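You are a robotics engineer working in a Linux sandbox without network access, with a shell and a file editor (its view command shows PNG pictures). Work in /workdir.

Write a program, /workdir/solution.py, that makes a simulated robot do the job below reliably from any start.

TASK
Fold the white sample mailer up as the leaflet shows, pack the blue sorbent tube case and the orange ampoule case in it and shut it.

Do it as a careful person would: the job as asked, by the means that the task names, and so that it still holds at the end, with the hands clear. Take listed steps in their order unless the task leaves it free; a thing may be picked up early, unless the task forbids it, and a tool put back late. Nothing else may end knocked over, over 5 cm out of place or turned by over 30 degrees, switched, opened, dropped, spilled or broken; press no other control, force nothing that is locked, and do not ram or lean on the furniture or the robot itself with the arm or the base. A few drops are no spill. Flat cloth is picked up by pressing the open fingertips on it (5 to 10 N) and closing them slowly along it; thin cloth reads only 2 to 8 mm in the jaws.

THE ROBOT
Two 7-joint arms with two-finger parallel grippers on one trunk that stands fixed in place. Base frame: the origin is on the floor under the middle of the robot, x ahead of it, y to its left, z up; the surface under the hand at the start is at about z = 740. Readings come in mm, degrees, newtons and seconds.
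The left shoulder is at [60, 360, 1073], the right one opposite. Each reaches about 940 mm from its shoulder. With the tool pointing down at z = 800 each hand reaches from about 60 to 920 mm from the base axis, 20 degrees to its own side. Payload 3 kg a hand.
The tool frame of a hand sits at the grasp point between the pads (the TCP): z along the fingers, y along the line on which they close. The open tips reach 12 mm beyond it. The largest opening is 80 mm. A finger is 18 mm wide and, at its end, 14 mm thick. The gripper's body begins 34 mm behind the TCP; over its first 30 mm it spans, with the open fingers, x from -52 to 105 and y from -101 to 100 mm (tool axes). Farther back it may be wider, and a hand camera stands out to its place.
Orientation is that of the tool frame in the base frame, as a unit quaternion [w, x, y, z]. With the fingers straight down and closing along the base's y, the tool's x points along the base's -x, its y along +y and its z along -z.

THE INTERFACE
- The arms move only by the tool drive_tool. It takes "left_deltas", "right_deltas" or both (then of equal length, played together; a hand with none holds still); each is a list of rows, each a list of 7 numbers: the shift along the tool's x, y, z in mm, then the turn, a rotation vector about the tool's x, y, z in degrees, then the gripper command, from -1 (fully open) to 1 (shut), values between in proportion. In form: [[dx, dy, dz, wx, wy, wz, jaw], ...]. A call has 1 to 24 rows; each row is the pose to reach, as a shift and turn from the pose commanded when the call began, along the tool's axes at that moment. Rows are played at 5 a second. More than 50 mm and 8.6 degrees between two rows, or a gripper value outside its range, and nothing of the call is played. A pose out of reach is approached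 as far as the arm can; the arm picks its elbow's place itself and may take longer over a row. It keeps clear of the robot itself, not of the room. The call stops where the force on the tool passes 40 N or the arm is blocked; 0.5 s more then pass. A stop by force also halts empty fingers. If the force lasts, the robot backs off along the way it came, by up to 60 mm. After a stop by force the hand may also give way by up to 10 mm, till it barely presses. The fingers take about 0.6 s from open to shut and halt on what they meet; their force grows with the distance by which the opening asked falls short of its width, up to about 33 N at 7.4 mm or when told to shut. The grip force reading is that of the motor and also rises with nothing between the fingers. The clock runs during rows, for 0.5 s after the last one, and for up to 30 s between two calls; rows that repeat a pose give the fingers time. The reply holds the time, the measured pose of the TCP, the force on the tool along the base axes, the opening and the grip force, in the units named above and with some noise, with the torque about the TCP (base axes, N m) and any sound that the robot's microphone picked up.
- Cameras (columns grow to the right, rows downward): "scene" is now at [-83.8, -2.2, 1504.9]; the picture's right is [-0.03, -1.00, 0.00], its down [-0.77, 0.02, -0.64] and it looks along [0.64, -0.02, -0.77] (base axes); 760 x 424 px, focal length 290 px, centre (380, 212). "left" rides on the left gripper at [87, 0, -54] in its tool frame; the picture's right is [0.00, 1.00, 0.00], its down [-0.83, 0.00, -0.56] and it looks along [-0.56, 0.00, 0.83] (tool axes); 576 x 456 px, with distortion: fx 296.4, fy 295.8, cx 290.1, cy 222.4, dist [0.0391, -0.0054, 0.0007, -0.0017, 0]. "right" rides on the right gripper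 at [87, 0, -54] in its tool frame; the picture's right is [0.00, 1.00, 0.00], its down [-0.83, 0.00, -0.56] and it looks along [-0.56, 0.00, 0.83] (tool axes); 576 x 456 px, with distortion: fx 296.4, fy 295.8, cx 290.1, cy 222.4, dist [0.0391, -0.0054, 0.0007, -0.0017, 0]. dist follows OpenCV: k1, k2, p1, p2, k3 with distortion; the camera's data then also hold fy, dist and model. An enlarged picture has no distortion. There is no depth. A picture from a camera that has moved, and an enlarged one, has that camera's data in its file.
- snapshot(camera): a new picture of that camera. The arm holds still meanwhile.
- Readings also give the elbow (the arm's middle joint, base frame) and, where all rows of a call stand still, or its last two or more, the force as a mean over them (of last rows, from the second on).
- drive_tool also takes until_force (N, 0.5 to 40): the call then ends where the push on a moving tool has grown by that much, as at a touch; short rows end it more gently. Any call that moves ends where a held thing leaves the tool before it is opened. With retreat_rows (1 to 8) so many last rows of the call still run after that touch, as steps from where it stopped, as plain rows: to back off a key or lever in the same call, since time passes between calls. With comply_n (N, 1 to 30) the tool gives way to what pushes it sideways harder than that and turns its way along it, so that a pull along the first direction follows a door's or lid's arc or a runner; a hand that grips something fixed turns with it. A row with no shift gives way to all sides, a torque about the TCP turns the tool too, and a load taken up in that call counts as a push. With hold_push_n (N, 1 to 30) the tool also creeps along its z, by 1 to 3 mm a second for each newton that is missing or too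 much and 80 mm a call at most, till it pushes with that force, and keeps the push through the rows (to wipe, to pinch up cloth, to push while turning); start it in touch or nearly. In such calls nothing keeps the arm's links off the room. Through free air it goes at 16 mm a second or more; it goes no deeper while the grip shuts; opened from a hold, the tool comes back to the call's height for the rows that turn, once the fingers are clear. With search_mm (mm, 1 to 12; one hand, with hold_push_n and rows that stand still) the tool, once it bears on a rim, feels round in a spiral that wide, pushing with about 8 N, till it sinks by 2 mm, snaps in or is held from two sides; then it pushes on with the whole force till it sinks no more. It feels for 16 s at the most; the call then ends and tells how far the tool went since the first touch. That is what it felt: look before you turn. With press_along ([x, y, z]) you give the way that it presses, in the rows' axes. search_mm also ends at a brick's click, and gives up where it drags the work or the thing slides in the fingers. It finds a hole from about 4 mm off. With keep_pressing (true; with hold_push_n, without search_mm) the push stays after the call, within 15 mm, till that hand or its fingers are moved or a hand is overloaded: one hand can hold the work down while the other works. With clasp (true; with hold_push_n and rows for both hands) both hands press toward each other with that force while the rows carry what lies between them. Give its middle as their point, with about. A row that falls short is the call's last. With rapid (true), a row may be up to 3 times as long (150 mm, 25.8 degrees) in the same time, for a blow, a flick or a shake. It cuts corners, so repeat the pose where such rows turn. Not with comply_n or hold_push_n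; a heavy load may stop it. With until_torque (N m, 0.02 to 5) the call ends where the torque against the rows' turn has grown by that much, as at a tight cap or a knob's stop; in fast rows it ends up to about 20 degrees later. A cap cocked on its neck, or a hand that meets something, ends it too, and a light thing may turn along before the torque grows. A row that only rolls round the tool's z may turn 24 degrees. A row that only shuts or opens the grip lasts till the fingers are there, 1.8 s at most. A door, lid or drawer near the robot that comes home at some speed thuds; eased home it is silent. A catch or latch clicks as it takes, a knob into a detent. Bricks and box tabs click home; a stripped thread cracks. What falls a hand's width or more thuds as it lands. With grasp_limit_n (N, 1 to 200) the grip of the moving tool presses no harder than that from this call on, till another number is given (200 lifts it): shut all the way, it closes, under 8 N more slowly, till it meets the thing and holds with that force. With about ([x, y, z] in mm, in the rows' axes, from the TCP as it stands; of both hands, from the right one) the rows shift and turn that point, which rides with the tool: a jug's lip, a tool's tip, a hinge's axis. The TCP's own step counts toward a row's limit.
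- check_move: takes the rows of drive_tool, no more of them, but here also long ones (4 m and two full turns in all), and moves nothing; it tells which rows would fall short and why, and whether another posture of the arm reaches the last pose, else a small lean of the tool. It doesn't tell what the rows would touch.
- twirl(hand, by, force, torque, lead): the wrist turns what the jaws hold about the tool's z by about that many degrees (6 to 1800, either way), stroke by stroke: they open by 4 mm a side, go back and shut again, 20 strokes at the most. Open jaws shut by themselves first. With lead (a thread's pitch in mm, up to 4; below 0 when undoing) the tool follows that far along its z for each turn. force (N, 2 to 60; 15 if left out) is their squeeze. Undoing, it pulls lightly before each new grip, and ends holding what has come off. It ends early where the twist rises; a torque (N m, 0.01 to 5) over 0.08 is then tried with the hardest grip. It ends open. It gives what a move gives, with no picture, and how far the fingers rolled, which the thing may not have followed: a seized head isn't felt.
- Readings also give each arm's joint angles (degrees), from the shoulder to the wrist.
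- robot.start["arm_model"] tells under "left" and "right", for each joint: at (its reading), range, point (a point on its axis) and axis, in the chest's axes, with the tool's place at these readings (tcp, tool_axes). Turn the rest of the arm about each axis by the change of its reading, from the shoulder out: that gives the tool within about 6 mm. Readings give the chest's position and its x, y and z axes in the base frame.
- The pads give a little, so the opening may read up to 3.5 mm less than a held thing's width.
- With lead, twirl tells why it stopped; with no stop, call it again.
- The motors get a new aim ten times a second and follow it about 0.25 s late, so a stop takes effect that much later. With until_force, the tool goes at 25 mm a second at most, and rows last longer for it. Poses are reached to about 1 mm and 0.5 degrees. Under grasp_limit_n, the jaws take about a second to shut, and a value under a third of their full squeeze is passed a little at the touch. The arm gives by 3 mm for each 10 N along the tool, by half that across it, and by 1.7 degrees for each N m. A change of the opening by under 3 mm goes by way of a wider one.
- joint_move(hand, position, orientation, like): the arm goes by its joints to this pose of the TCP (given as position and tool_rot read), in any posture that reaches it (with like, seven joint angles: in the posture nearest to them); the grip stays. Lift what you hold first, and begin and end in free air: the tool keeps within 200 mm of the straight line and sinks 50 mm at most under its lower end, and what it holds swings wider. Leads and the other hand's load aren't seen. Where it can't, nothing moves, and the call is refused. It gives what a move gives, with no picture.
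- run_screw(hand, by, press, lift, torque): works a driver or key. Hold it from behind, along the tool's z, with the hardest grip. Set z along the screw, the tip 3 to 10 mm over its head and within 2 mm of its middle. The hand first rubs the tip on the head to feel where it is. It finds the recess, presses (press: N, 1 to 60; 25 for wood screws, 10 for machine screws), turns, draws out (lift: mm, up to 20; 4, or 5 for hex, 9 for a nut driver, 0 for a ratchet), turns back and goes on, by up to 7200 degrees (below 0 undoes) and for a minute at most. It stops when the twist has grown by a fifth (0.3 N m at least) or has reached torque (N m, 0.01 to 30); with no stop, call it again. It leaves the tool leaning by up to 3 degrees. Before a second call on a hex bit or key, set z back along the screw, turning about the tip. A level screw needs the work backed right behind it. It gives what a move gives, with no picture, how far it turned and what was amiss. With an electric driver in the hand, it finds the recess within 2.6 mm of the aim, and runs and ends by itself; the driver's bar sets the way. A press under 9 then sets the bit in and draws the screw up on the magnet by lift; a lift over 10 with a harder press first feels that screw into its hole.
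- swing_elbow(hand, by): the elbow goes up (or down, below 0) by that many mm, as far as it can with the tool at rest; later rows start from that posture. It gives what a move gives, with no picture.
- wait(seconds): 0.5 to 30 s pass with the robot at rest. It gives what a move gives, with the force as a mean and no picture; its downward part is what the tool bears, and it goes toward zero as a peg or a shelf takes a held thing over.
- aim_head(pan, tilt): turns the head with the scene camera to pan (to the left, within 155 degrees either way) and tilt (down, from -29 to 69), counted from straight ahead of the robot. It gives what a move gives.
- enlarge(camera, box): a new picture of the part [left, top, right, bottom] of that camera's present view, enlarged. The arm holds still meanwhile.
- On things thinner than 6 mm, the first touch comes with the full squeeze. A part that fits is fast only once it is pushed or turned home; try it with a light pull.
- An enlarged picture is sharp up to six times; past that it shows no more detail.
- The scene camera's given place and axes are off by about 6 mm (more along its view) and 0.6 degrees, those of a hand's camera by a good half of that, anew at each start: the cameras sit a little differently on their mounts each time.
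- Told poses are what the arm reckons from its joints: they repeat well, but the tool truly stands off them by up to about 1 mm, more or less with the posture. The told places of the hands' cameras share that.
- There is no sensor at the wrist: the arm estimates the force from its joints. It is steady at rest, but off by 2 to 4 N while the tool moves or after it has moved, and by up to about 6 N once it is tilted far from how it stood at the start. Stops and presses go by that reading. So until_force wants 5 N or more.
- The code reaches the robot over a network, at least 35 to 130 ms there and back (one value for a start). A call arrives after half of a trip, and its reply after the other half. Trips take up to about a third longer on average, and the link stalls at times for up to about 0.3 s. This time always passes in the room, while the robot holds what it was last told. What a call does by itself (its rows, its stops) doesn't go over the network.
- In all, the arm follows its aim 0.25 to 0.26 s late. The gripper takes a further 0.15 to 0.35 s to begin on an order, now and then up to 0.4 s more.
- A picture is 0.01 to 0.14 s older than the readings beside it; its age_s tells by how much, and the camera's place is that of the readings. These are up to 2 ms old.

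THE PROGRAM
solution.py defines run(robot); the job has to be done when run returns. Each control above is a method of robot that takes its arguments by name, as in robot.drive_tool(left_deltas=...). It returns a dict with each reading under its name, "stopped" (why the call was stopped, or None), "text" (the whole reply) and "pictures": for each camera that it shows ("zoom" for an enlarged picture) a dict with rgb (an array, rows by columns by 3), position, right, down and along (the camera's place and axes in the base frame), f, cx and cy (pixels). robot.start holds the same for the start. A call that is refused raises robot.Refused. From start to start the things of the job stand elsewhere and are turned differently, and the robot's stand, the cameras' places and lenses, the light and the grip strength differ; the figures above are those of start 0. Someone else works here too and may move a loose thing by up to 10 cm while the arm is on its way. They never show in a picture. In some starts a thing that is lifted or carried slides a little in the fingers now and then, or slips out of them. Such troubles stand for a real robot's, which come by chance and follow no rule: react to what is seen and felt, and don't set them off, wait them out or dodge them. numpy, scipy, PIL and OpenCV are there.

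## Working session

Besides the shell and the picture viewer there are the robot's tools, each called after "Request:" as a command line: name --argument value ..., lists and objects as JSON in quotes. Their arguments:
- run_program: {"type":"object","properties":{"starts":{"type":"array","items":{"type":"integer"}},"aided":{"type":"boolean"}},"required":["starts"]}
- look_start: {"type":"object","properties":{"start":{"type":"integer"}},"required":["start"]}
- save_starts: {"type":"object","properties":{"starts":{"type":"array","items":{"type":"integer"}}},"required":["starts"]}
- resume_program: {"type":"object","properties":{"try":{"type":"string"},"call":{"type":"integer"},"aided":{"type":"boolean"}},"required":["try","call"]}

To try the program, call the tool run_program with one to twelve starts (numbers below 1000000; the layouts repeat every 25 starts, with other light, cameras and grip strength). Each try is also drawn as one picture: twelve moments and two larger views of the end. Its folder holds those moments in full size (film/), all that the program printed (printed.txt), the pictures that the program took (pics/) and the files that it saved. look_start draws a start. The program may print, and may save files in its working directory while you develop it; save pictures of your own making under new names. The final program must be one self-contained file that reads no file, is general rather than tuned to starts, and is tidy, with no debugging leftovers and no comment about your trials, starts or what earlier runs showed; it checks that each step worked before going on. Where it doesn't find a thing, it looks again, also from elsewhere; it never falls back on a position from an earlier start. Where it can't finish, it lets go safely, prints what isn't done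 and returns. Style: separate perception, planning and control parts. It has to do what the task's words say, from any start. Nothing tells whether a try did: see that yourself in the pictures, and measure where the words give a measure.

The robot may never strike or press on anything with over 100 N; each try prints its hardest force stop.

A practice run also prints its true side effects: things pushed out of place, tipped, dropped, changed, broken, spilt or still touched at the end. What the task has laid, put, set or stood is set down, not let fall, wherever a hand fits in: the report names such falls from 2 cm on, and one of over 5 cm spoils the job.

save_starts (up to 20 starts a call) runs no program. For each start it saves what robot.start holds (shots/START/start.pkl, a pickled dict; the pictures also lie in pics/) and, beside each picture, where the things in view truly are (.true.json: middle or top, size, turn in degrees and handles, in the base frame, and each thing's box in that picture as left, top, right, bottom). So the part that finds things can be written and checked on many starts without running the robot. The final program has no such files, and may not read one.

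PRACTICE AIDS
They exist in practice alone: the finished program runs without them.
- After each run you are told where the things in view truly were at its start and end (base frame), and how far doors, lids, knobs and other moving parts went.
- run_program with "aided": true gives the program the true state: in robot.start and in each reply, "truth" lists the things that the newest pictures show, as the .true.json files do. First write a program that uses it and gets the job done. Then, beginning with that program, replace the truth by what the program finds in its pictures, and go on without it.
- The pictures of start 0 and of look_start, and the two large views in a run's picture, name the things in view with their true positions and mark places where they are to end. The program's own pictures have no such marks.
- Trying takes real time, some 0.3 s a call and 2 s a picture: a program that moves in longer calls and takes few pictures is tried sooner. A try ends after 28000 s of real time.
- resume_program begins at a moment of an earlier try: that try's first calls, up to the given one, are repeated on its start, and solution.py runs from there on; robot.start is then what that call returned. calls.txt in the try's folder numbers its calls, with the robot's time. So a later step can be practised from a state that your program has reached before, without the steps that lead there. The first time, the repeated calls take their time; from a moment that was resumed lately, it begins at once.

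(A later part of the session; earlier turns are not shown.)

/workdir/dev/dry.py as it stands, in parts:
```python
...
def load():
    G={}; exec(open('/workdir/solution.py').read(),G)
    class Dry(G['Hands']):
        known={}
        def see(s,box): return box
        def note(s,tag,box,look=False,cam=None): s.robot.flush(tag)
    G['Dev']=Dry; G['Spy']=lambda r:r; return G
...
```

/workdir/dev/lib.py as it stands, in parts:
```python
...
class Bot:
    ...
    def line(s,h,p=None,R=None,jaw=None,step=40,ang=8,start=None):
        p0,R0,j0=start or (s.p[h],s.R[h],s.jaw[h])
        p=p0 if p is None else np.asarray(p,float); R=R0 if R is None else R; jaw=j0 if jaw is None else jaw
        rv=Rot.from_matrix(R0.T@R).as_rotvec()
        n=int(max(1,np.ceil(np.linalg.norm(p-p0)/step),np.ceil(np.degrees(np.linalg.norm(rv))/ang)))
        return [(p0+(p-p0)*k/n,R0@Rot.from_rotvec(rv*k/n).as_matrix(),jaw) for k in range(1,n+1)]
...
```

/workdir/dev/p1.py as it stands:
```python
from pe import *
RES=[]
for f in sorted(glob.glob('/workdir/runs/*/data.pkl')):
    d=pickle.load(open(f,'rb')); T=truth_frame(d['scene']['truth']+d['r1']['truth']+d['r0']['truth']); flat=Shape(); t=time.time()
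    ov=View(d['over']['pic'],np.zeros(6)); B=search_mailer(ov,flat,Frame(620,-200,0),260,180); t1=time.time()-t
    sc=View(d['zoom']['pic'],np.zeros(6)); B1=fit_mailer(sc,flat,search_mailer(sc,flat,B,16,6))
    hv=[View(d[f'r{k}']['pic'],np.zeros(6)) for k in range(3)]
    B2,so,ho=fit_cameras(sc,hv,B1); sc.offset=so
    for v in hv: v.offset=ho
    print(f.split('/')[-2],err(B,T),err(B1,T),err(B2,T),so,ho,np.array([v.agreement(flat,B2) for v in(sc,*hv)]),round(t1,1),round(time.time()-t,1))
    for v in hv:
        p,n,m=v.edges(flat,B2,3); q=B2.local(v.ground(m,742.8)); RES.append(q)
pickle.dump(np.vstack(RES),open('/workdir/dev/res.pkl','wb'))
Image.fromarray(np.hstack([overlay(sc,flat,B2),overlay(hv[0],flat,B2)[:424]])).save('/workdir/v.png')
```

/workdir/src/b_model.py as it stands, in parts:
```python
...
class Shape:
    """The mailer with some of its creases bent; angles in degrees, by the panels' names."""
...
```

Request:
run_program --starts '[26,27,31,38,40,18]' --aided true

```text
start 26: the program ran to its end; ended at 36 s after 20 calls; force stops 0; side effects: none; picture: runs/044_start26/film.png
truly, at the start (base frame, mm): white sample mailer middle [599.0, -113.0, 741.0], turned -38.0 degrees; blue sorbent tube case middle [733.0, 247.0, 752.0], turned 61.0 degrees; white sample mailer inside top [601.0, -110.0, 743.0], turned -38.0 degrees; orange ampoule case middle [807.0, 207.0, 752.0], turned 61.0 degrees; white sample mailer front wall middle [547.0, -178.0, 741.0], turned to 0.0 degrees (shut 90.0, open 0.0); white sample mailer left front ear middle [459.0, -107.0, 741.0], turned to -0.0 degrees (shut 90.0, open 0.0); white sample mailer right front ear middle [637.0, -248.0, 741.0], turned to -0.0 degrees (shut 90.0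, open 0.0); white sample mailer left outer wall middle [503.0, -37.0, 741.0], turned to -0.0 degrees (shut 90.0, open 0.0); white sample mailer right outer wall middle [695.0, -190.0, 741.0], turned to -0.0 degrees (shut 90.0, open 0.0); white sample mailer left wall top middle [477.0, -16.0, 741.0], turned to 0.0 degrees (shut 90.0, open 0.0); white sample mailer right wall top middle [721.0, -210.0, 741.0], turned to 0.0 degrees (shut 90.0, open 0.0); white sample mailer left inner wall middle [452.0, 4.0, 741.0], turned to 0.0 degrees (shut 90.0, open 0.0); white sample mailer back wall middle [651.0, -48.0, 741.0], turned to -0.0 degrees (shut 90.0, open 0.0); white sample mailer right inner wall middle [746.0, -230.0, 741.0], turned to 0.0 degrees (shut 90.0, open 0.0); white sample mailer left back ear middle [561.0, 22.0, 741.0], turned to 0.0 degrees (shut 90.0, open 0.0); white sample mailer right back ear middle [739.0, -120.0, 741.0], turned to 0.0 degrees (shut 90.0, open 0.0)
truly, at the end (base frame, mm): white sample mailer middle [599.0, -113.0, 741.0], turned -38.0 degrees; blue sorbent tube case middle [733.0, 247.0, 752.0], turned 61.0 degrees; white sample mailer inside top [601.0, -110.0, 743.0], turned -38.0 degrees; orange ampoule case middle [807.0, 207.0, 752.0], turned 61.0 degrees; white sample mailer right front ear middle [637.0, -248.0, 741.0], turned to -0.0 degrees (shut 90.0, open 0.0); white sample mailer left lid wing middle [621.0, 81.0, 741.0], turned to 0.0 degrees (shut 90.0, open 0.0); white sample mailer front wall middle [547.0, -178.0, 741.0], turned to 0.0 degrees (shut 90.0, open 0.0); white sample mailer left inner wall middle [452.0, 4.0, 741.0], turned to 0.0 degrees (shut 90.0, open 0.0); white sample mailer left back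 ear middle [561.0, 22.0, 741.0], turned to 0.0 degrees (shut 90.0, open 0.0)
truly, parts that move: white sample mailer front wall turns from 90 (shut) to 0 (open) degrees: 0 at the start, 0 to 0 on the way, 0 at the end; white sample mailer left front ear turns from 90 (shut) to 0 (open) degrees: -0 at the start, -0 to -0 on the way, -0 at the end; white sample mailer right front ear turns from 90 (shut) to 0 (open) degrees: -0 at the start, -0 to -0 on the way, -0 at the end; white sample mailer left outer wall turns from 90 (shut) to 0 (open) degrees: -0 at the start, -0 to -0 on the way, -0 at the end; white sample mailer right outer wall turns from 90 (shut) to 0 (open) degrees: -0 at the start, -0 to -0 on the way, -0 at the end; white sample mailer left wall top turns from 90 (shut) to 0 (open) degrees: 0 at the start, 0 to 0 on the way, 0 at the end; white sample mailer right wall top turns from 90 (shut) to 0 (open) degrees: 0 at the start, 0 to 0 on the way, 0 at the end; white sample mailer left inner wall turns from 90 (shut) to 0 (open) degrees: 0 at the start, 0 to 0 on the way, 0 at the end

start 27: the program ran to its end; ended at 28 s after 18 calls; force stops 0; side effects: none; picture: runs/044_start27/film.png
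truly, at the start (base frame, mm): white sample mailer middle [743.0, -148.0, 741.0], turned 135.0 degrees; blue sorbent tube case middle [854.0, 158.0, 752.0], turned -109.0 degrees; white sample mailer inside top [740.0, -151.0, 743.0], turned 135.0 degrees; orange ampoule case middle [774.0, 186.0, 752.0], turned -109.0 degrees; white sample mailer lid middle [627.0, -266.0, 741.0], turned to -0.0 degrees (shut 90.0, open 0.0); white sample mailer tuck flap middle [572.0, -321.0, 741.0], turned to -0.0 degrees (shut 90.0, open 0.0); white sample mailer right lid wing middle [553.0, -193.0, 741.0], turned to 0.0 degrees (shut 90.0, open 0.0); white sample mailer back wall middle [684.0, -208.0, 741.0], turned to -0.0 degrees (shut 90.0, open 0.0); white sample mailer right back ear middle [605.0, -127.0, 741.0], turned to 0.0 degrees (shut 90.0, open 0.0); white sample mailer left lid wing middle [700.0, -339.0, 741.0], turned to 0.0 degrees (shut 90.0, open 0.0); white sample mailer left back ear middle [766.0, -286.0, 741.0], turned to 0.0 degrees (shut 90.0, open 0.0); white sample mailer right outer wall middle [656.0, -62.0, 741.0], turned to -0.0 degrees (shut 90.0, open 0.0); white sample mailer right wall top middle [632.0, -38.0, 741.0], turned to 0.0 degrees (shut 90.0, open 0.0); white sample mailer left outer wall middle [831.0, -234.0, 741.0], turned to -0.0 degrees (shut 90.0, open 0.0); white sample mailer right inner wall middle [609.0, -16.0, 741.0], turned to 0.0 degrees (shut 90.0, open 0.0); white sample mailer left wall top middle [854.0, -258.0, 741.0], turned to 0.0 degrees (shut 90.0, open 0.0)
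truly, at the end (base frame, mm): white sample mailer middle [743.0, -148.0, 741.0], turned 135.0 degrees; blue sorbent tube case middle [854.0, 158.0, 752.0], turned -109.0 degrees; white sample mailer inside top [740.0, -151.0, 743.0], turned 135.0 degrees; orange ampoule case middle [774.0, 186.0, 752.0], turned -109.0 degrees; grey post tray middle [814.0, 172.0, 744.0], turned -109.0 degrees; white sample mailer right front ear middle [720.0, -10.0, 741.0], turned to -0.0 degrees (shut 90.0, open 0.0); white sample mailer front wall middle [802.0, -89.0, 741.0], turned to 0.0 degrees (shut 90.0, open 0.0); white sample mailer right wall top middle [632.0, -38.0, 741.0], turned to 0.0 degrees (shut 90.0, open 0.0); white sample mailer right outer wall middle [656.0, -62.0, 741.0], turned to -0.0 degrees (shut 90.0, open 0.0); white sample mailer right inner wall middle [609.0, -16.0, 741.0], turned to 0.0 degrees (shut 90.0, open 0.0); white sample mailer tuck flap middle [572.0, -321.0, 741.0], turned to -0.0 degrees (shut 90.0, open 0.0); white sample mailer left front ear middle [882.0, -169.0, 741.0], turned to -0.0 degrees (shut 90.0, open 0.0); teal t-shirt middle [1158.0, -9.0, 794.0], its own corners (two of the hem, then the upper outer ends) [[1188.0, 73.0, 746.0], [1170.0, 39.0, 745.0], [1111.0, 68.0, 770.0], [1111.0, 65.0, 745.0]], the middle of its top edge [1162.0, -34.0, 836.0], 11% lying open; white sample mailer lid middle [627.0, -266.0, 741.0], turned to -0.0 degrees (shut 90.0, open 0.0); white laundry tub middle [1160.0, -20.0, 777.0], turned -90.0 degrees; white sample mailer left lid wing middle [700.0, -339.0, 741.0], turned to 0.0 degrees (shut 90.0, open 0.0)
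truly, parts that move: white sample mailer lid turns from 90 (shut) to 0 (open) degrees: -0 at the start, -0 to -0 on the way, -0 at the end; white sample mailer tuck flap turns from 90 (shut) to 0 (open) degrees: -0 at the start, -0 to -0 on the way, -0 at the end; white sample mailer right lid wing turns from 90 (shut) to 0 (open) degrees: 0 at the start, 0 to 0 on the way, 0 at the end; white sample mailer back wall turns from 90 (shut) to 0 (open) degrees: -0 at the start, -0 to -0 on the way, -0 at the end; white sample mailer right back ear turns from 90 (shut) to 0 (open) degrees: 0 at the start, 0 to 0 on the way, 0 at the end; white sample mailer left lid wing turns from 90 (shut) to 0 (open) degrees: 0 at the start, 0 to 0 on the way, 0 at the end; white sample mailer left back ear turns from 90 (shut) to 0 (open) degrees: 0 at the start, 0 to 0 on the way, 0 at the end; white sample mailer right outer wall turns from 90 (shut) to 0 (open) degrees: -0 at the start, -0 to -0 on the way, -0 at the end
   > 17 left hand out of reach, approached as far as the arm can: row 15 (row 15: the arm is stretched; short by 18.0 mm and 1.0 degrees)
TROUBLE the left arm was stopped (out of reach)
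[17] trouble t=28 l:e[0. 0. 0.] F[-1.3 -0.1 -1. ] g70.0
      box [-52.  163.1] -134.6 z0 tilt0  ?B,lbe,rbe,lo,lt,li,rw

start 31: the program ran to its end; ended at 33 s after 20 calls; force stops 0; side effects: none; picture: runs/044_start31/film.png
truly, at the start (base frame, mm): white sample mailer middle [611.0, -169.0, 741.0], turned -94.0 degrees; blue sorbent tube case middle [616.0, 188.0, 752.0], turned -2.0 degrees; white sample mailer inside top [615.0, -169.0, 743.0], turned -94.0 degrees; orange ampoule case middle [613.0, 104.0, 752.0], turned -2.0 degrees; grey post tray middle [614.0, 146.0, 744.0], turned -2.0 degrees; white sample mailer right outer wall middle [603.0, -292.0, 741.0], turned to -0.0 degrees (shut 90.0, open 0.0); white sample mailer right front ear middle [521.0, -277.0, 741.0], turned to -0.0 degrees (shut 90.0, open 0.0); white sample mailer front wall middle [528.0, -163.0, 741.0], turned to 0.0 degrees (shut 90.0, open 0.0); white sample mailer right wall top middle [600.0, -324.0, 741.0], turned to 0.0 degrees (shut 90.0, open 0.0); white sample mailer right back ear middle [685.0, -288.0, 741.0], turned to 0.0 degrees (shut 90.0, open 0.0); white sample mailer right inner wall middle [598.0, -357.0, 741.0], turned to 0.0 degrees (shut 90.0, open 0.0); white sample mailer back wall middle [694.0, -174.0, 741.0], turned to -0.0 degrees (shut 90.0, open 0.0); white sample mailer left inner wall middle [623.0, 19.0, 741.0], turned to 0.0 degrees (shut 90.0, open 0.0); white sample mailer left front ear middle [536.0, -50.0, 741.0], turned to -0.0 degrees (shut 90.0, open 0.0); white sample mailer left outer wall middle [619.0, -46.0, 741.0], turned to -0.0 degrees (shut 90.0, open 0.0); white sample mailer left wall top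 middle [621.0, -13.0, 741.0], turned to 0.0 degrees (shut 90.0, open 0.0)
truly, at the end (base frame, mm): white sample mailer middle [611.0, -169.0, 741.0], turned -94.0 degrees; blue sorbent tube case middle [616.0, 188.0, 752.0], turned -2.0 degrees; white sample mailer inside top [615.0, -169.0, 743.0], turned -94.0 degrees; orange ampoule case middle [613.0, 104.0, 752.0], turned -2.0 degrees; white sample mailer right inner wall middle [598.0, -357.0, 741.0], turned to 0.0 degrees (shut 90.0, open 0.0); white sample mailer right front ear middle [521.0, -277.0, 741.0], turned to -0.0 degrees (shut 90.0, open 0.0); white sample mailer right wall top middle [600.0, -324.0, 741.0], turned to 0.0 degrees (shut 90.0, open 0.0); white sample mailer right outer wall middle [603.0, -292.0, 741.0], turned to -0.0 degrees (shut 90.0, open 0.0); grey post tray middle [614.0, 146.0, 744.0], turned -2.0 degrees; white sample mailer right back ear middle [685.0, -288.0, 741.0], turned to 0.0 degrees (shut 90.0, open 0.0); white sample mailer front wall middle [528.0, -163.0, 741.0], turned to 0.0 degrees (shut 90.0, open 0.0)
truly, parts that move: white sample mailer right outer wall turns from 90 (shut) to 0 (open) degrees: -0 at the start, -0 to -0 on the way, -0 at the end; white sample mailer right front ear turns from 90 (shut) to 0 (open) degrees: -0 at the start, -0 to -0 on the way, -0 at the end; white sample mailer front wall turns from 90 (shut) to 0 (open) degrees: 0 at the start, 0 to 0 on the way, 0 at the end; white sample mailer right wall top turns from 90 (shut) to 0 (open) degrees: 0 at the start, 0 to 0 on the way, 0 at the end; white sample mailer right back ear turns from 90 (shut) to 0 (open) degrees: 0 at the start, 0 to 0 on the way, 0 at the end;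 white sample mailer right inner wall turns from 90 (shut) to 0 (open) degrees: 0 at the start, 0 to 0 on the way, 0 at the end; white sample mailer back wall turns from 90 (shut) to 0 (open) degrees: -0 at the start, -0 to -0 on the way, -0 at the end; white sample mailer left inner wall turns from 90 (shut) to 0 (open) degrees: 0 at the start, 0 to 0 on the way, 0 at the end

start 38: the program ran to its end; ended at 29 s after 20 calls; force stops 0; side effects: none; picture: runs/044_start38/film.png
truly, at the start (base frame, mm): white sample mailer middle [537.0, -208.0, 741.0], turned -105.0 degrees; blue sorbent tube case middle [835.0, 170.0, 752.0], turned -98.0 degrees; white sample mailer inside top [541.0, -209.0, 743.0], turned -105.0 degrees; orange ampoule case middle [752.0, 182.0, 752.0], turned -98.0 degrees; white sample mailer front wall middle [456.0, -187.0, 741.0], turned to 0.0 degrees (shut 90.0, open 0.0); white sample mailer right front ear middle [428.0, -297.0, 741.0], turned to -0.0 degrees (shut 90.0, open 0.0); white sample mailer right outer wall middle [506.0, -327.0, 741.0], turned to -0.0 degrees (shut 90.0, open 0.0); white sample mailer right wall top middle [497.0, -359.0, 741.0], turned to 0.0 degrees (shut 90.0, open 0.0); white sample mailer left front ear middle [486.0, -77.0, 741.0], turned to -0.0 degrees (shut 90.0, open 0.0); white sample mailer back wall middle [618.0, -229.0, 741.0], turned to -0.0 degrees (shut 90.0, open 0.0); white sample mailer right back ear middle [587.0, -339.0, 741.0], turned to 0.0 degrees (shut 90.0, open 0.0); white sample mailer right inner wall middle [489.0, -390.0, 741.0], turned to 0.0 degrees (shut 90.0, open 0.0); white sample mailer left outer wall middle [568.0, -89.0,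 741.0], turned to -0.0 degrees (shut 90.0, open 0.0); white sample mailer left wall top middle [576.0, -57.0, 741.0], turned to 0.0 degrees (shut 90.0, open 0.0); white sample mailer left back ear middle [645.0, -119.0, 741.0], turned to 0.0 degrees (shut 90.0, open 0.0); white sample mailer left inner wall middle [585.0, -26.0, 741.0], turned to 0.0 degrees (shut 90.0, open 0.0)
truly, at the end (base frame, mm): white sample mailer middle [537.0, -208.0, 741.0], turned -105.0 degrees; blue sorbent tube case middle [835.0, 170.0, 752.0], turned -98.0 degrees; white sample mailer inside top [541.0, -209.0, 743.0], turned -105.0 degrees; orange ampoule case middle [752.0, 182.0, 752.0], turned -98.0 degrees; grey post tray middle [794.0, 176.0, 744.0], turned -98.0 degrees; white sample mailer right inner wall middle [489.0, -390.0, 741.0], turned to 0.0 degrees (shut 90.0, open 0.0); white sample mailer right wall top middle [497.0, -359.0, 741.0], turned to 0.0 degrees (shut 90.0, open 0.0); white sample mailer right outer wall middle [506.0, -327.0, 741.0], turned to -0.0 degrees (shut 90.0, open 0.0); white sample mailer right front ear middle [428.0, -297.0, 741.0], turned to -0.0 degrees (shut 90.0, open 0.0); teal t-shirt middle [1058.0, -9.0, 794.0], its own corners (two of the hem, then the upper outer ends) [[1088.0, 73.0, 746.0], [1070.0, 39.0, 745.0], [1011.0, 69.0, 770.0], [1011.0, 65.0, 745.0]], the middle of its top edge [1062.0, -34.0, 836.0], 11% lying open; white sample mailer right back ear middle [587.0, -339.0, 741.0], turned to 0.0 degrees (shut 90.0, open 0.0); white laundry tub middle [1060.0, -20.0, 777.0], turned -90.0 degrees; white sample mailer left inner wall middle [585.0, -26.0, 741.0], turned to 0.0 degrees (shut 90.0, open 0.0); white sample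 mailer right lid wing middle [671.0, -350.0, 741.0], turned to 0.0 degrees (shut 90.0, open 0.0); white sample mailer front wall middle [456.0, -187.0, 741.0], turned to 0.0 degrees (shut 90.0, open 0.0); white sample mailer left lid wing middle [724.0, -150.0, 741.0], turned to 0.0 degrees (shut 90.0, open 0.0)
truly, parts that move: white sample mailer front wall turns from 90 (shut) to 0 (open) degrees: 0 at the start, 0 to 0 on the way, 0 at the end; white sample mailer right front ear turns from 90 (shut) to 0 (open) degrees: -0 at the start, -0 to -0 on the way, -0 at the end; white sample mailer right outer wall turns from 90 (shut) to 0 (open) degrees: -0 at the start, -0 to -0 on the way, -0 at the end; white sample mailer right wall top turns from 90 (shut) to 0 (open) degrees: 0 at the start, 0 to 0 on the way, 0 at the end; white sample mailer left front ear turns from 90 (shut) to 0 (open) degrees: -0 at the start, -0 to -0 on the way, -0 at the end; white sample mailer back wall turns from 90 (shut) to 0 (open) degrees: -0 at the start, -0 to -0 on the way, -0 at the end; white sample mailer right back ear turns from 90 (shut) to 0 (open) degrees: 0 at the start, 0 to 0 on the way, 0 at the end; white sample mailer right inner wall turns from 90 (shut) to 0 (open) degrees: 0 at the start, 0 to 0 on the way, 0 at the end
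   > 19 left hand out of reach, approached as far as the arm can: row 4 (row 4: the arm is stretched; short by 20.0 mm and 0.0 degrees)
TROUBLE the left arm was stopped (out of reach)
[19] trouble t=29 l:e[0. 0. 0.] F[-0.8  2.4  1.4] g70.0
      box [  7.8 -43.1] -14.5 z0 tilt0  ?B,L,T,lfe,lbe,lo,lt

start 40: the program ran to its end; ended at 35 s after 20 calls; force stops 0; side effects: none; picture: runs/044_start40/film.png
truly, at the start (base frame, mm): white sample mailer middle [525.0, -219.0, 741.0], turned -87.0 degrees; blue sorbent tube case middle [715.0, 107.0, 752.0], turned -98.0 degrees; white sample mailer inside top [529.0, -218.0, 743.0], turned -87.0 degrees; orange ampoule case middle [631.0, 120.0, 752.0], turned -98.0 degrees; grey post tray middle [673.0, 113.0, 744.0], turned -98.0 degrees; white sample mailer left inner wall middle [516.0, -31.0, 741.0], turned to 0.0 degrees (shut 90.0, open 0.0); white sample mailer left wall top middle [518.0, -63.0, 741.0], turned to 0.0 degrees (shut 90.0, open 0.0); white sample mailer front wall middle [442.0, -223.0, 741.0], turned to 0.0 degrees (shut 90.0, open 0.0); white sample mailer right front ear middle [449.0, -336.0, 741.0], turned to -0.0 degrees (shut 90.0, open 0.0); white sample mailer right outer wall middle [532.0, -342.0, 741.0], turned to -0.0 degrees (shut 90.0, open 0.0); white sample mailer right wall top middle [533.0, -374.0, 741.0], turned to 0.0 degrees (shut 90.0, open 0.0); white sample mailer back wall middle [609.0, -214.0, 741.0], turned to -0.0 degrees (shut 90.0, open 0.0); white sample mailer right back ear middle [613.0, -328.0, 741.0], turned to 0.0 degrees (shut 90.0, open 0.0); white sample mailer left outer wall middle [519.0, -96.0, 741.0], turned to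 -0.0 degrees (shut 90.0, open 0.0); white sample mailer right inner wall middle [535.0, -407.0, 741.0], turned to 0.0 degrees (shut 90.0, open 0.0); white sample mailer left back ear middle [602.0, -101.0, 741.0], turned to 0.0 degrees (shut 90.0, open 0.0)
truly, at the end (base frame, mm): white sample mailer middle [525.0, -219.0, 741.0], turned -87.0 degrees; blue sorbent tube case middle [715.0, 107.0, 752.0], turned -98.0 degrees; white sample mailer inside top [529.0, -218.0, 743.0], turned -87.0 degrees; orange ampoule case middle [631.0, 120.0, 752.0], turned -98.0 degrees; white sample mailer right inner wall middle [535.0, -407.0, 741.0], turned to 0.0 degrees (shut 90.0, open 0.0); white sample mailer right front ear middle [449.0, -336.0, 741.0], turned to -0.0 degrees (shut 90.0, open 0.0); white sample mailer right wall top middle [533.0, -374.0, 741.0], turned to 0.0 degrees (shut 90.0, open 0.0); white sample mailer right outer wall middle [532.0, -342.0, 741.0], turned to -0.0 degrees (shut 90.0, open 0.0); white sample mailer right back ear middle [613.0, -328.0, 741.0], turned to 0.0 degrees (shut 90.0, open 0.0); white sample mailer front wall middle [442.0, -223.0, 741.0], turned to 0.0 degrees (shut 90.0, open 0.0); white sample mailer right lid wing middle [696.0, -314.0, 741.0], turned to 0.0 degrees (shut 90.0, open 0.0); white sample mailer back wall middle [609.0, -214.0, 741.0], turned to -0.0 degrees (shut 90.0, open 0.0); grey post tray middle [673.0, 113.0, 744.0], turned -98.0 degrees
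truly, parts that move: white sample mailer left inner wall turns from 90 (shut) to 0 (open) degrees: 0 at the start, 0 to 0 on the way, 0 at the end; white sample mailer left wall top turns from 90 (shut) to 0 (open) degrees: 0 at the start, 0 to 0 on the way, 0 at the end; white sample mailer front wall turns from 90 (shut) to 0 (open) degrees: 0 at the start, 0 to 0 on the way, 0 at the end; white sample mailer right front ear turns from 90 (shut) to 0 (open) degrees: -0 at the start, -0 to -0 on the way, -0 at the end; white sample mailer right outer wall turns from 90 (shut) to 0 (open) degrees: -0 at the start, -0 to -0 on the way, -0 at the end; white sample mailer right wall top turns from 90 (shut) to 0 (open) degrees: 0 at the start, 0 to 0 on the way, 0 at the end; white sample mailer back wall turns from 90 (shut) to 0 (open) degrees: -0 at the start, -0 to -0 on the way, -0 at the end; white sample mailer right back ear turns from 90 (shut) to 0 (open) degrees: 0 at the start, 0 to 0 on the way, 0 at the end

start 18: the program ran to its end; ended at 35 s after 20 calls; force stops 0; side effects: none; picture: runs/044_start18/film.png
truly, at the start (base frame, mm): white sample mailer middle [619.0, -254.0, 741.0], turned -34.0 degrees; blue sorbent tube case middle [744.0, 225.0, 752.0], turned -34.0 degrees; white sample mailer inside top [621.0, -251.0, 743.0], turned -34.0 degrees; orange ampoule case middle [696.0, 156.0, 752.0], turned -34.0 degrees; white sample mailer left front ear middle [479.0, -260.0, 741.0], turned to -0.0 degrees (shut 90.0, open 0.0); white sample mailer left outer wall middle [517.0, -186.0, 741.0], turned to -0.0 degrees (shut 90.0, open 0.0); white sample mailer left wall top middle [490.0, -168.0, 741.0],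 turned to 0.0 degrees (shut 90.0, open 0.0); white sample mailer left inner wall middle [463.0, -150.0, 741.0], turned to 0.0 degrees (shut 90.0, open 0.0); grey post tray middle [720.0, 191.0, 744.0], turned -34.0 degrees; white sample mailer front wall middle [573.0, -324.0, 741.0], turned to 0.0 degrees (shut 90.0, open 0.0); white sample mailer left back ear middle [570.0, -123.0, 741.0], turned to 0.0 degrees (shut 90.0, open 0.0); white sample mailer left lid wing middle [625.0, -59.0, 741.0], turned to 0.0 degrees (shut 90.0, open 0.0); white sample mailer back wall middle [666.0, -185.0, 741.0], turned to -0.0 degrees (shut 90.0, open 0.0); white sample mailer tuck flap middle [755.0, -52.0, 741.0], turned to -0.0 degrees (shut 90.0, open 0.0); white sample mailer right front ear middle [668.0, -386.0, 741.0], turned to -0.0 degrees (shut 90.0, open 0.0); white sample mailer lid middle [711.0, -117.0, 741.0], turned to -0.0 degrees (shut 90.0, open 0.0)
truly, at the end (base frame, mm): white sample mailer middle [619.0, -254.0, 741.0], turned -34.0 degrees; blue sorbent tube case middle [744.0, 225.0, 752.0], turned -34.0 degrees; white sample mailer inside top [621.0, -251.0, 743.0], turned -34.0 degrees; orange ampoule case middle [696.0, 156.0, 752.0], turned -34.0 degrees; white sample mailer front wall middle [573.0, -324.0, 741.0], turned to 0.0 degrees (shut 90.0, open 0.0); white sample mailer left front ear middle [479.0, -260.0, 741.0], turned to -0.0 degrees (shut 90.0, open 0.0); white sample mailer right front ear middle [668.0, -386.0, 741.0], turned to -0.0 degrees (shut 90.0, open 0.0); white sample mailer left outer wall middle [517.0, -186.0, 741.0], turned to -0.0 degrees (shut 90.0, open 0.0); white sample mailer left wall top middle [490.0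, -168.0, 741.0], turned to 0.0 degrees (shut 90.0, open 0.0); grey post tray middle [720.0, 191.0, 744.0], turned -34.0 degrees; white sample mailer right outer wall middle [721.0, -323.0, 741.0], turned to -0.0 degrees (shut 90.0, open 0.0); white sample mailer left inner wall middle [463.0, -150.0, 741.0], turned to 0.0 degrees (shut 90.0, open 0.0)
truly, parts that move: white sample mailer left front ear turns from 90 (shut) to 0 (open) degrees: -0 at the start, -0 to -0 on the way, -0 at the end; white sample mailer left outer wall turns from 90 (shut) to 0 (open) degrees: -0 at the start, -0 to -0 on the way, -0 at the end; white sample mailer left wall top turns from 90 (shut) to 0 (open) degrees: 0 at the start, 0 to 0 on the way, 0 at the end; white sample mailer left inner wall turns from 90 (shut) to 0 (open) degrees: 0 at the start, 0 to 0 on the way, 0 at the end; white sample mailer front wall turns from 90 (shut) to 0 (open) degrees: 0 at the start, 0 to 0 on the way, 0 at the end; white sample mailer left back ear turns from 90 (shut) to 0 (open) degrees: 0 at the start, 0 to 0 on the way, 0 at the end; white sample mailer left lid wing turns from 90 (shut) to 0 (open) degrees: 0 at the start, 0 to 0 on the way, 0 at the end; white sample mailer back wall turns from 90 (shut) to 0 (open) degrees: -0 at the start, -0 to -0 on the way, -0 at the end
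```

```bash
cd /workdir/dev && python3 p1.py && python3 - <<'E'
from pe import *
Q=pickle.load(open('res.pkl','rb')); Q[:,0]=np.abs(Q[:,0]); s=5
im=np.full((400*s,230*s,3),255,'u1'); f=lambda u,v:(int(u*s),int((280-v)*s))
for u in range(0,230,10): cv2.line(im,f(u,280),f(u,-120),(200,200,200) if u%50 else (120,120,120))
for v in range(-120,280,10): cv2.line(im,f(0,v),f(230,v),(200,200,200) if v%50 else (120,120,120))
for q in Q: cv2.circle(im,f(q[0],q[1]),1,(0,0,255),-1)
for n,c in Shape().corners.items(): cv2.polylines(im,[np.array([f(*p[:2]) for p in c])],True,(255,0,0))
Image.fromarray(np.hstack([im[:1000,:800],im[1000:,300:]])).save('../v.png')
E
```

```text
043_start11 [-24.    11.14  -0.35] [-22.19   7.05  -0.41] [-1.25  0.21 -0.19] [ 4.73  9.46 -1.88 -0.24 -0.14  0.1 ] [ 0.86 -0.8  -3.39  0.27 -0.01  0.34] [0.93 0.82 0.91 0.9 ] 2.2 3.0
043_start17 [-4.2  -9.03 -0.02] [-4.19 -5.78 -0.09] [0.29 0.2  0.07] [-1.23 -0.05 -3.94 -0.24 -0.11 -0.14] [ 1.53  2.38  2.21 -0.2   0.11  0.03] [0.99 0.93 0.99 0.92] 2.4 3.2
044_start18 [ 4.49 -7.23  0.26] [ 0.71 -8.84  0.03] [0.08 0.29 0.28] [-0.53  0.1   2.8   0.12 -0.42 -0.04] [ 2.2   2.12 -1.45 -0.09 -0.08 -0.05] [0.99 0.91 0.98 0.88] 2.1 2.8
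044_start26 [29.23  0.55 -0.54] [31.96  3.49 -1.72] [-0.68 -0.59 -0.09] [-6.44 17.98  0.91 -0.1  -0.49 -0.59] [-2.92  0.42 -4.61 -0.    0.11  0.2 ] [0.62 0.88 0.93 0.85] 2.1 2.9
044_start31 [-9.28  4.58  0.27] [-8.29  0.03  0.35] [-1.16  0.44  0.14] [ 2.46 -8.4  -0.78 -0.41  0.24  0.15] [ 0.86 -1.62  1.82  0.14  0.16  0.04] [0.96 0.97 0.9  0.97] 2.1 2.7
044_start40 [-7.04 -5.06  0.09] [-6.98 -8.81  0.14] [ 1.07  0.08 -0.1 ] [ 0.61 -1.68  2.19  0.41  0.28  0.19] [-2.47  0.79  2.9  -0.07  0.07 -0.07] [0.99 0.82 0.73 0.81] 2.1 2.7
```

View /workdir/v.png

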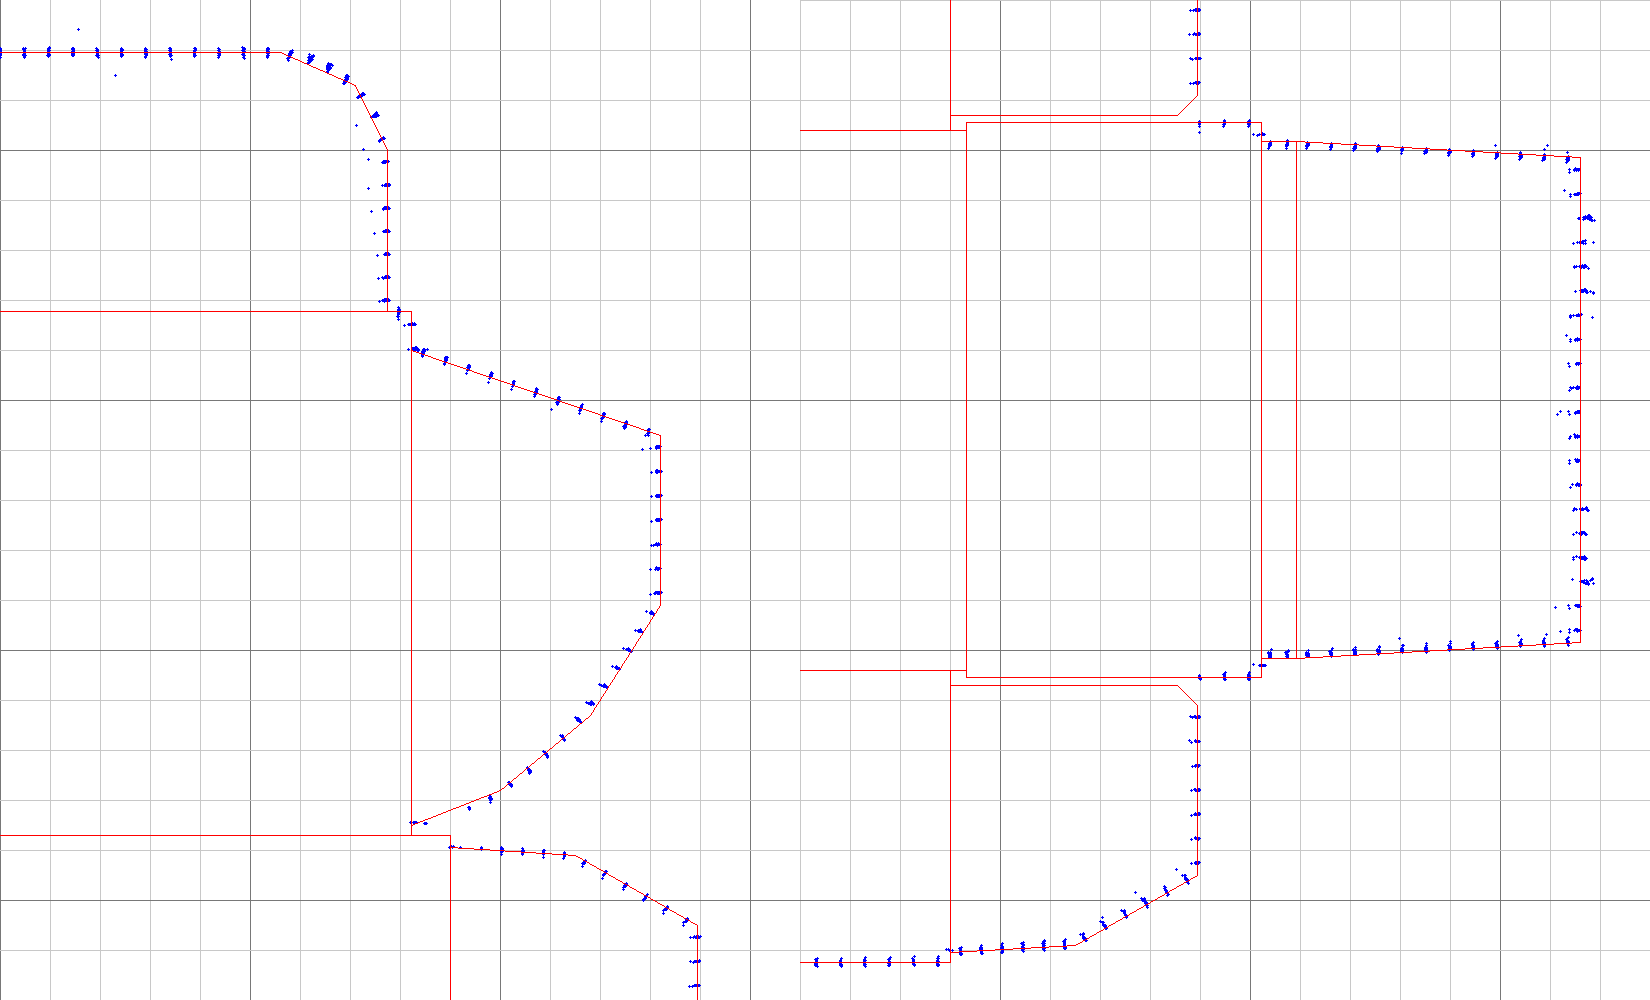

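```bash
cd /workdir; ls; cat mk.sh; wc -l src/* dev/*; cat src/a_base.py src/b_model.py
```

```text
dev
last.sh
mk.sh
mont.py
ov.png
pics
runs
shots
show.py
solution.py
src
src_mech0
start0
v.png
v2.png
vis.py
#!/bin/bash
cd /workdir/src_mech0; cat a_base.py c_hands.py d_moves.py x_dev.py ../dev/e1.py > ../solution.py
    97 src/a_base.py
    73 src/b_model.py
   136 src/b_see.py
   115 src/c_hands.py
   447 src/d_moves.py
    53 src/x_dev.py
    36 dev/arm.py
    61 dev/dry.py
     4 dev/dry_from.py
    27 dev/e1.py
    31 dev/ears.py
   119 dev/geo.py
    16 dev/lay.py
    79 dev/lib.py
    18 dev/opt1.py
    20 dev/opt2.py
    14 dev/p1.py
    20 dev/pe.py
   223 dev/res.pkl
     7 dev/t1.py
    15 dev/top.py
    10 dev/tops.py
  1621 total
import re

import numpy as np
import cv2
from scipy import ndimage
from scipy.optimize import least_squares
from scipy.spatial.transform import Rotation

HANDS = ('left', 'right')
X, Y, Z = np.eye(3)
DOWN = np.diag([-1.0, 1.0, -1.0])


class Trouble(Exception):
    """A step could not be done."""


def vec(*parts):
    return np.array(parts, float)


def sind(angle):
    return np.sin(np.radians(angle))


def cosd(angle):
    return np.cos(np.radians(angle))


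def wrap(angle, middle=0.0):
    return (angle - middle + 180.0) % 360.0 - 180.0 + middle


def turn(axis, angle):
    return cv2.Rodrigues(np.asarray(axis, float) * np.radians(angle))[0]


def other(hand):
    return 'left' if hand == 'right' else 'right'


def attitude(heading, lean=0.0, roll=0.0):
    """Fingers down, camera toward `heading`; lean tips the wrist toward the camera, roll toward +y."""
    return turn(Z, heading - 180.0) @ DOWN @ turn(Y, -lean) @ turn(X, roll)


def attitude_angles(R):
    heading, lean, roll = Rotation.from_matrix(R @ DOWN).as_euler('ZYX', degrees=True)
    return vec(heading + 180.0, -lean, -roll)


class Frame:
    """A frame that lies on the table: origin (x, y, z), turned by yaw."""

    def __init__(self, x, y, yaw, z=740.0):
        self.o, self.yaw, self.R = vec(x, y, z), float(yaw), turn(Z, yaw)

    def world(self, p):
        return self.o + np.asarray(p, float) @ self.R.T

    def local(self, p):
        return (np.asarray(p, float) - self.o) @ self.R

    def moved(self, u=0.0, v=0.0, z=0.0, yaw=0.0):
        o = self.world((u, v, z))
        return Frame(o[0], o[1], self.yaw + yaw, o[2])

    def toward(self, goal, part):
        o = self.o + (goal.o - self.o) * part
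        return Frame(o[0], o[1], self.yaw + (goal.yaw - self.yaw) * part, o[2])

    def pose(self, point, R, gap, spot=(0.0, 0.0, 12.0)):
        """The pose that brings `spot` of the tool to `point`, with attitude R in this frame."""
        R = self.R @ R
        return Pose(self.world(point) - R @ np.asarray(spot, float), R, gap)


class Pose:
    """Where a hand is: TCP, orientation and finger gap."""

    def __init__(self, p, R, gap):
        self.p, self.R, self.gap = np.asarray(p, float), R, float(gap)

    def shifted(self, by):
        return Pose(self.p + by, self.R, self.gap)

    def backed(self, distance):
        return self.shifted(-distance * self.R[:, 2])

    def swung(self, pivot, axis, angle):
        R = turn(axis, angle)
        return Pose(pivot + R @ (self.p - pivot), R @ self.R, self.gap)

    def opened(self, gap):
        return Pose(self.p, self.R, gap)




# ---------------------------------------------------------------- the mailer
# Its frame: origin under the middle of the floor panel, u along the front wall, v toward the lid.

CARD = 2.8
SIDE = {'left': -1, 'right': 1}


def oblong(u0, u1, v0, v1):
    return [(u0, v0), (u1, v0), (u1, v1), (u0, v1)]


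def cut_pattern():
    """For each panel: the panel it hangs on, a point of its crease, the way it points and its outline."""
    ear = [(90, 110.5), (115, 109), (139.5, 95), (139.5, 61), (135.5, 57), (90, 57)]
    wing = [(82.3, 115), (100, 122), (118, 137), (132, 159), (132, 193), (82.3, 210)]
    inner = [(159.2, -51.7), (216, -48.5), (216, 48.5), (159.2, 51.7)]
    tuck = [(77.5, 217.7), (77.5, 250), (71, 263), (56, 269.5)]
    panels = {'floor': (None, (0, 0), (1, 0), oblong(-93.2, 93.2, -54, 54)),
              'front': ('floor', (0, -54), (0, -1), oblong(-90, 90, -112.5, -54)),
              'back': ('floor', (0, 54), (0, 1), oblong(-90, 90, 54, 113)),
              'lid': ('back', (0, 113), (0, 1), oblong(-82.3, 82.3, 113, 217.7)),
              'tuck': ('lid', (0, 217.7), (0, 1), tuck + [(-u, v) for u, v in tuck[::-1]])}
    for hand, side in SIDE.items():
        for name, parent, u, outline, way in (
                ('front ear', 'front', 90, ear, -1), ('back ear', 'back', 90, ear, 1), ('wing', 'lid', 82.3, wing, 1),
                ('outer', 'floor', 93.2, oblong(93.2, 152.3, -55.5, 55.5), 1),
                ('top', f'{hand} outer', 152.3, oblong(152.3, 159.2, -51.7, 51.7), 1),
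                ('inner', f'{hand} top', 159.2, inner, 1)):
            panels[f'{hand} {name}'] = (parent, (side * u, 0), (side, 0), np.array(outline) * (side, way))
    return panels


PANELS = cut_pattern()


class Shape:
    """The mailer with some of its creases bent; angles in degrees, by the panels' names."""

    def __init__(self, angles=None):
        self.angles = dict(angles or {})
        self.corners, self.normal, placed = {}, {}, {None: (np.eye(3), np.zeros(3))}
        for name, (parent, crease, way, outline) in PANELS.items():
            (R, t), crease = placed[parent], vec(*crease, CARD / 2)
            bend = turn(np.cross(vec(*way, 0), Z), self.angles.get(name, 0.0))
            R, t = placed[name] = R @ bend, t + R @ (crease - bend @ crease)
            self.corners[name] = np.c_[outline, np.full(len(outline), CARD / 2)] @ R.T + t
            self.normal[name] = R[:, 2]

    def bent(self, angles):
        return Shape({**self.angles, **angles})

    def rim(self, name, spacing=5.0):
        """Points along the outline of a panel, and the outward direction at each."""
        corners, points, outward = self.corners[name], [], []
        for a, b in zip(corners, np.roll(corners, -1, 0)):
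            count = int(np.linalg.norm(b - a) / spacing) + 1
            across = np.cross(b - a, self.normal[name]) / np.linalg.norm(b - a)
            points += [a + (b - a) * (k + 0.5) / count for k in range(count)]
            outward += [across * np.sign(across @ (a - corners.mean(0)))] * count
        return np.array(points), np.array(outward)

    def inside(self, name):
        corners = self.corners[name]
        rim = self.rim(name, 25.0)[0]
        return np.vstack([rim + (corners.mean(0) - rim) * part for part in (0.15, 0.55)])

    def rigid(self):
        """The panels whose place does not hang on a springy crease."""
        if not self.angles:
            return list(PANELS)
        return ['floor'] + [name for name in PANELS if name.endswith(('outer', 'top', 'inner'))]
```

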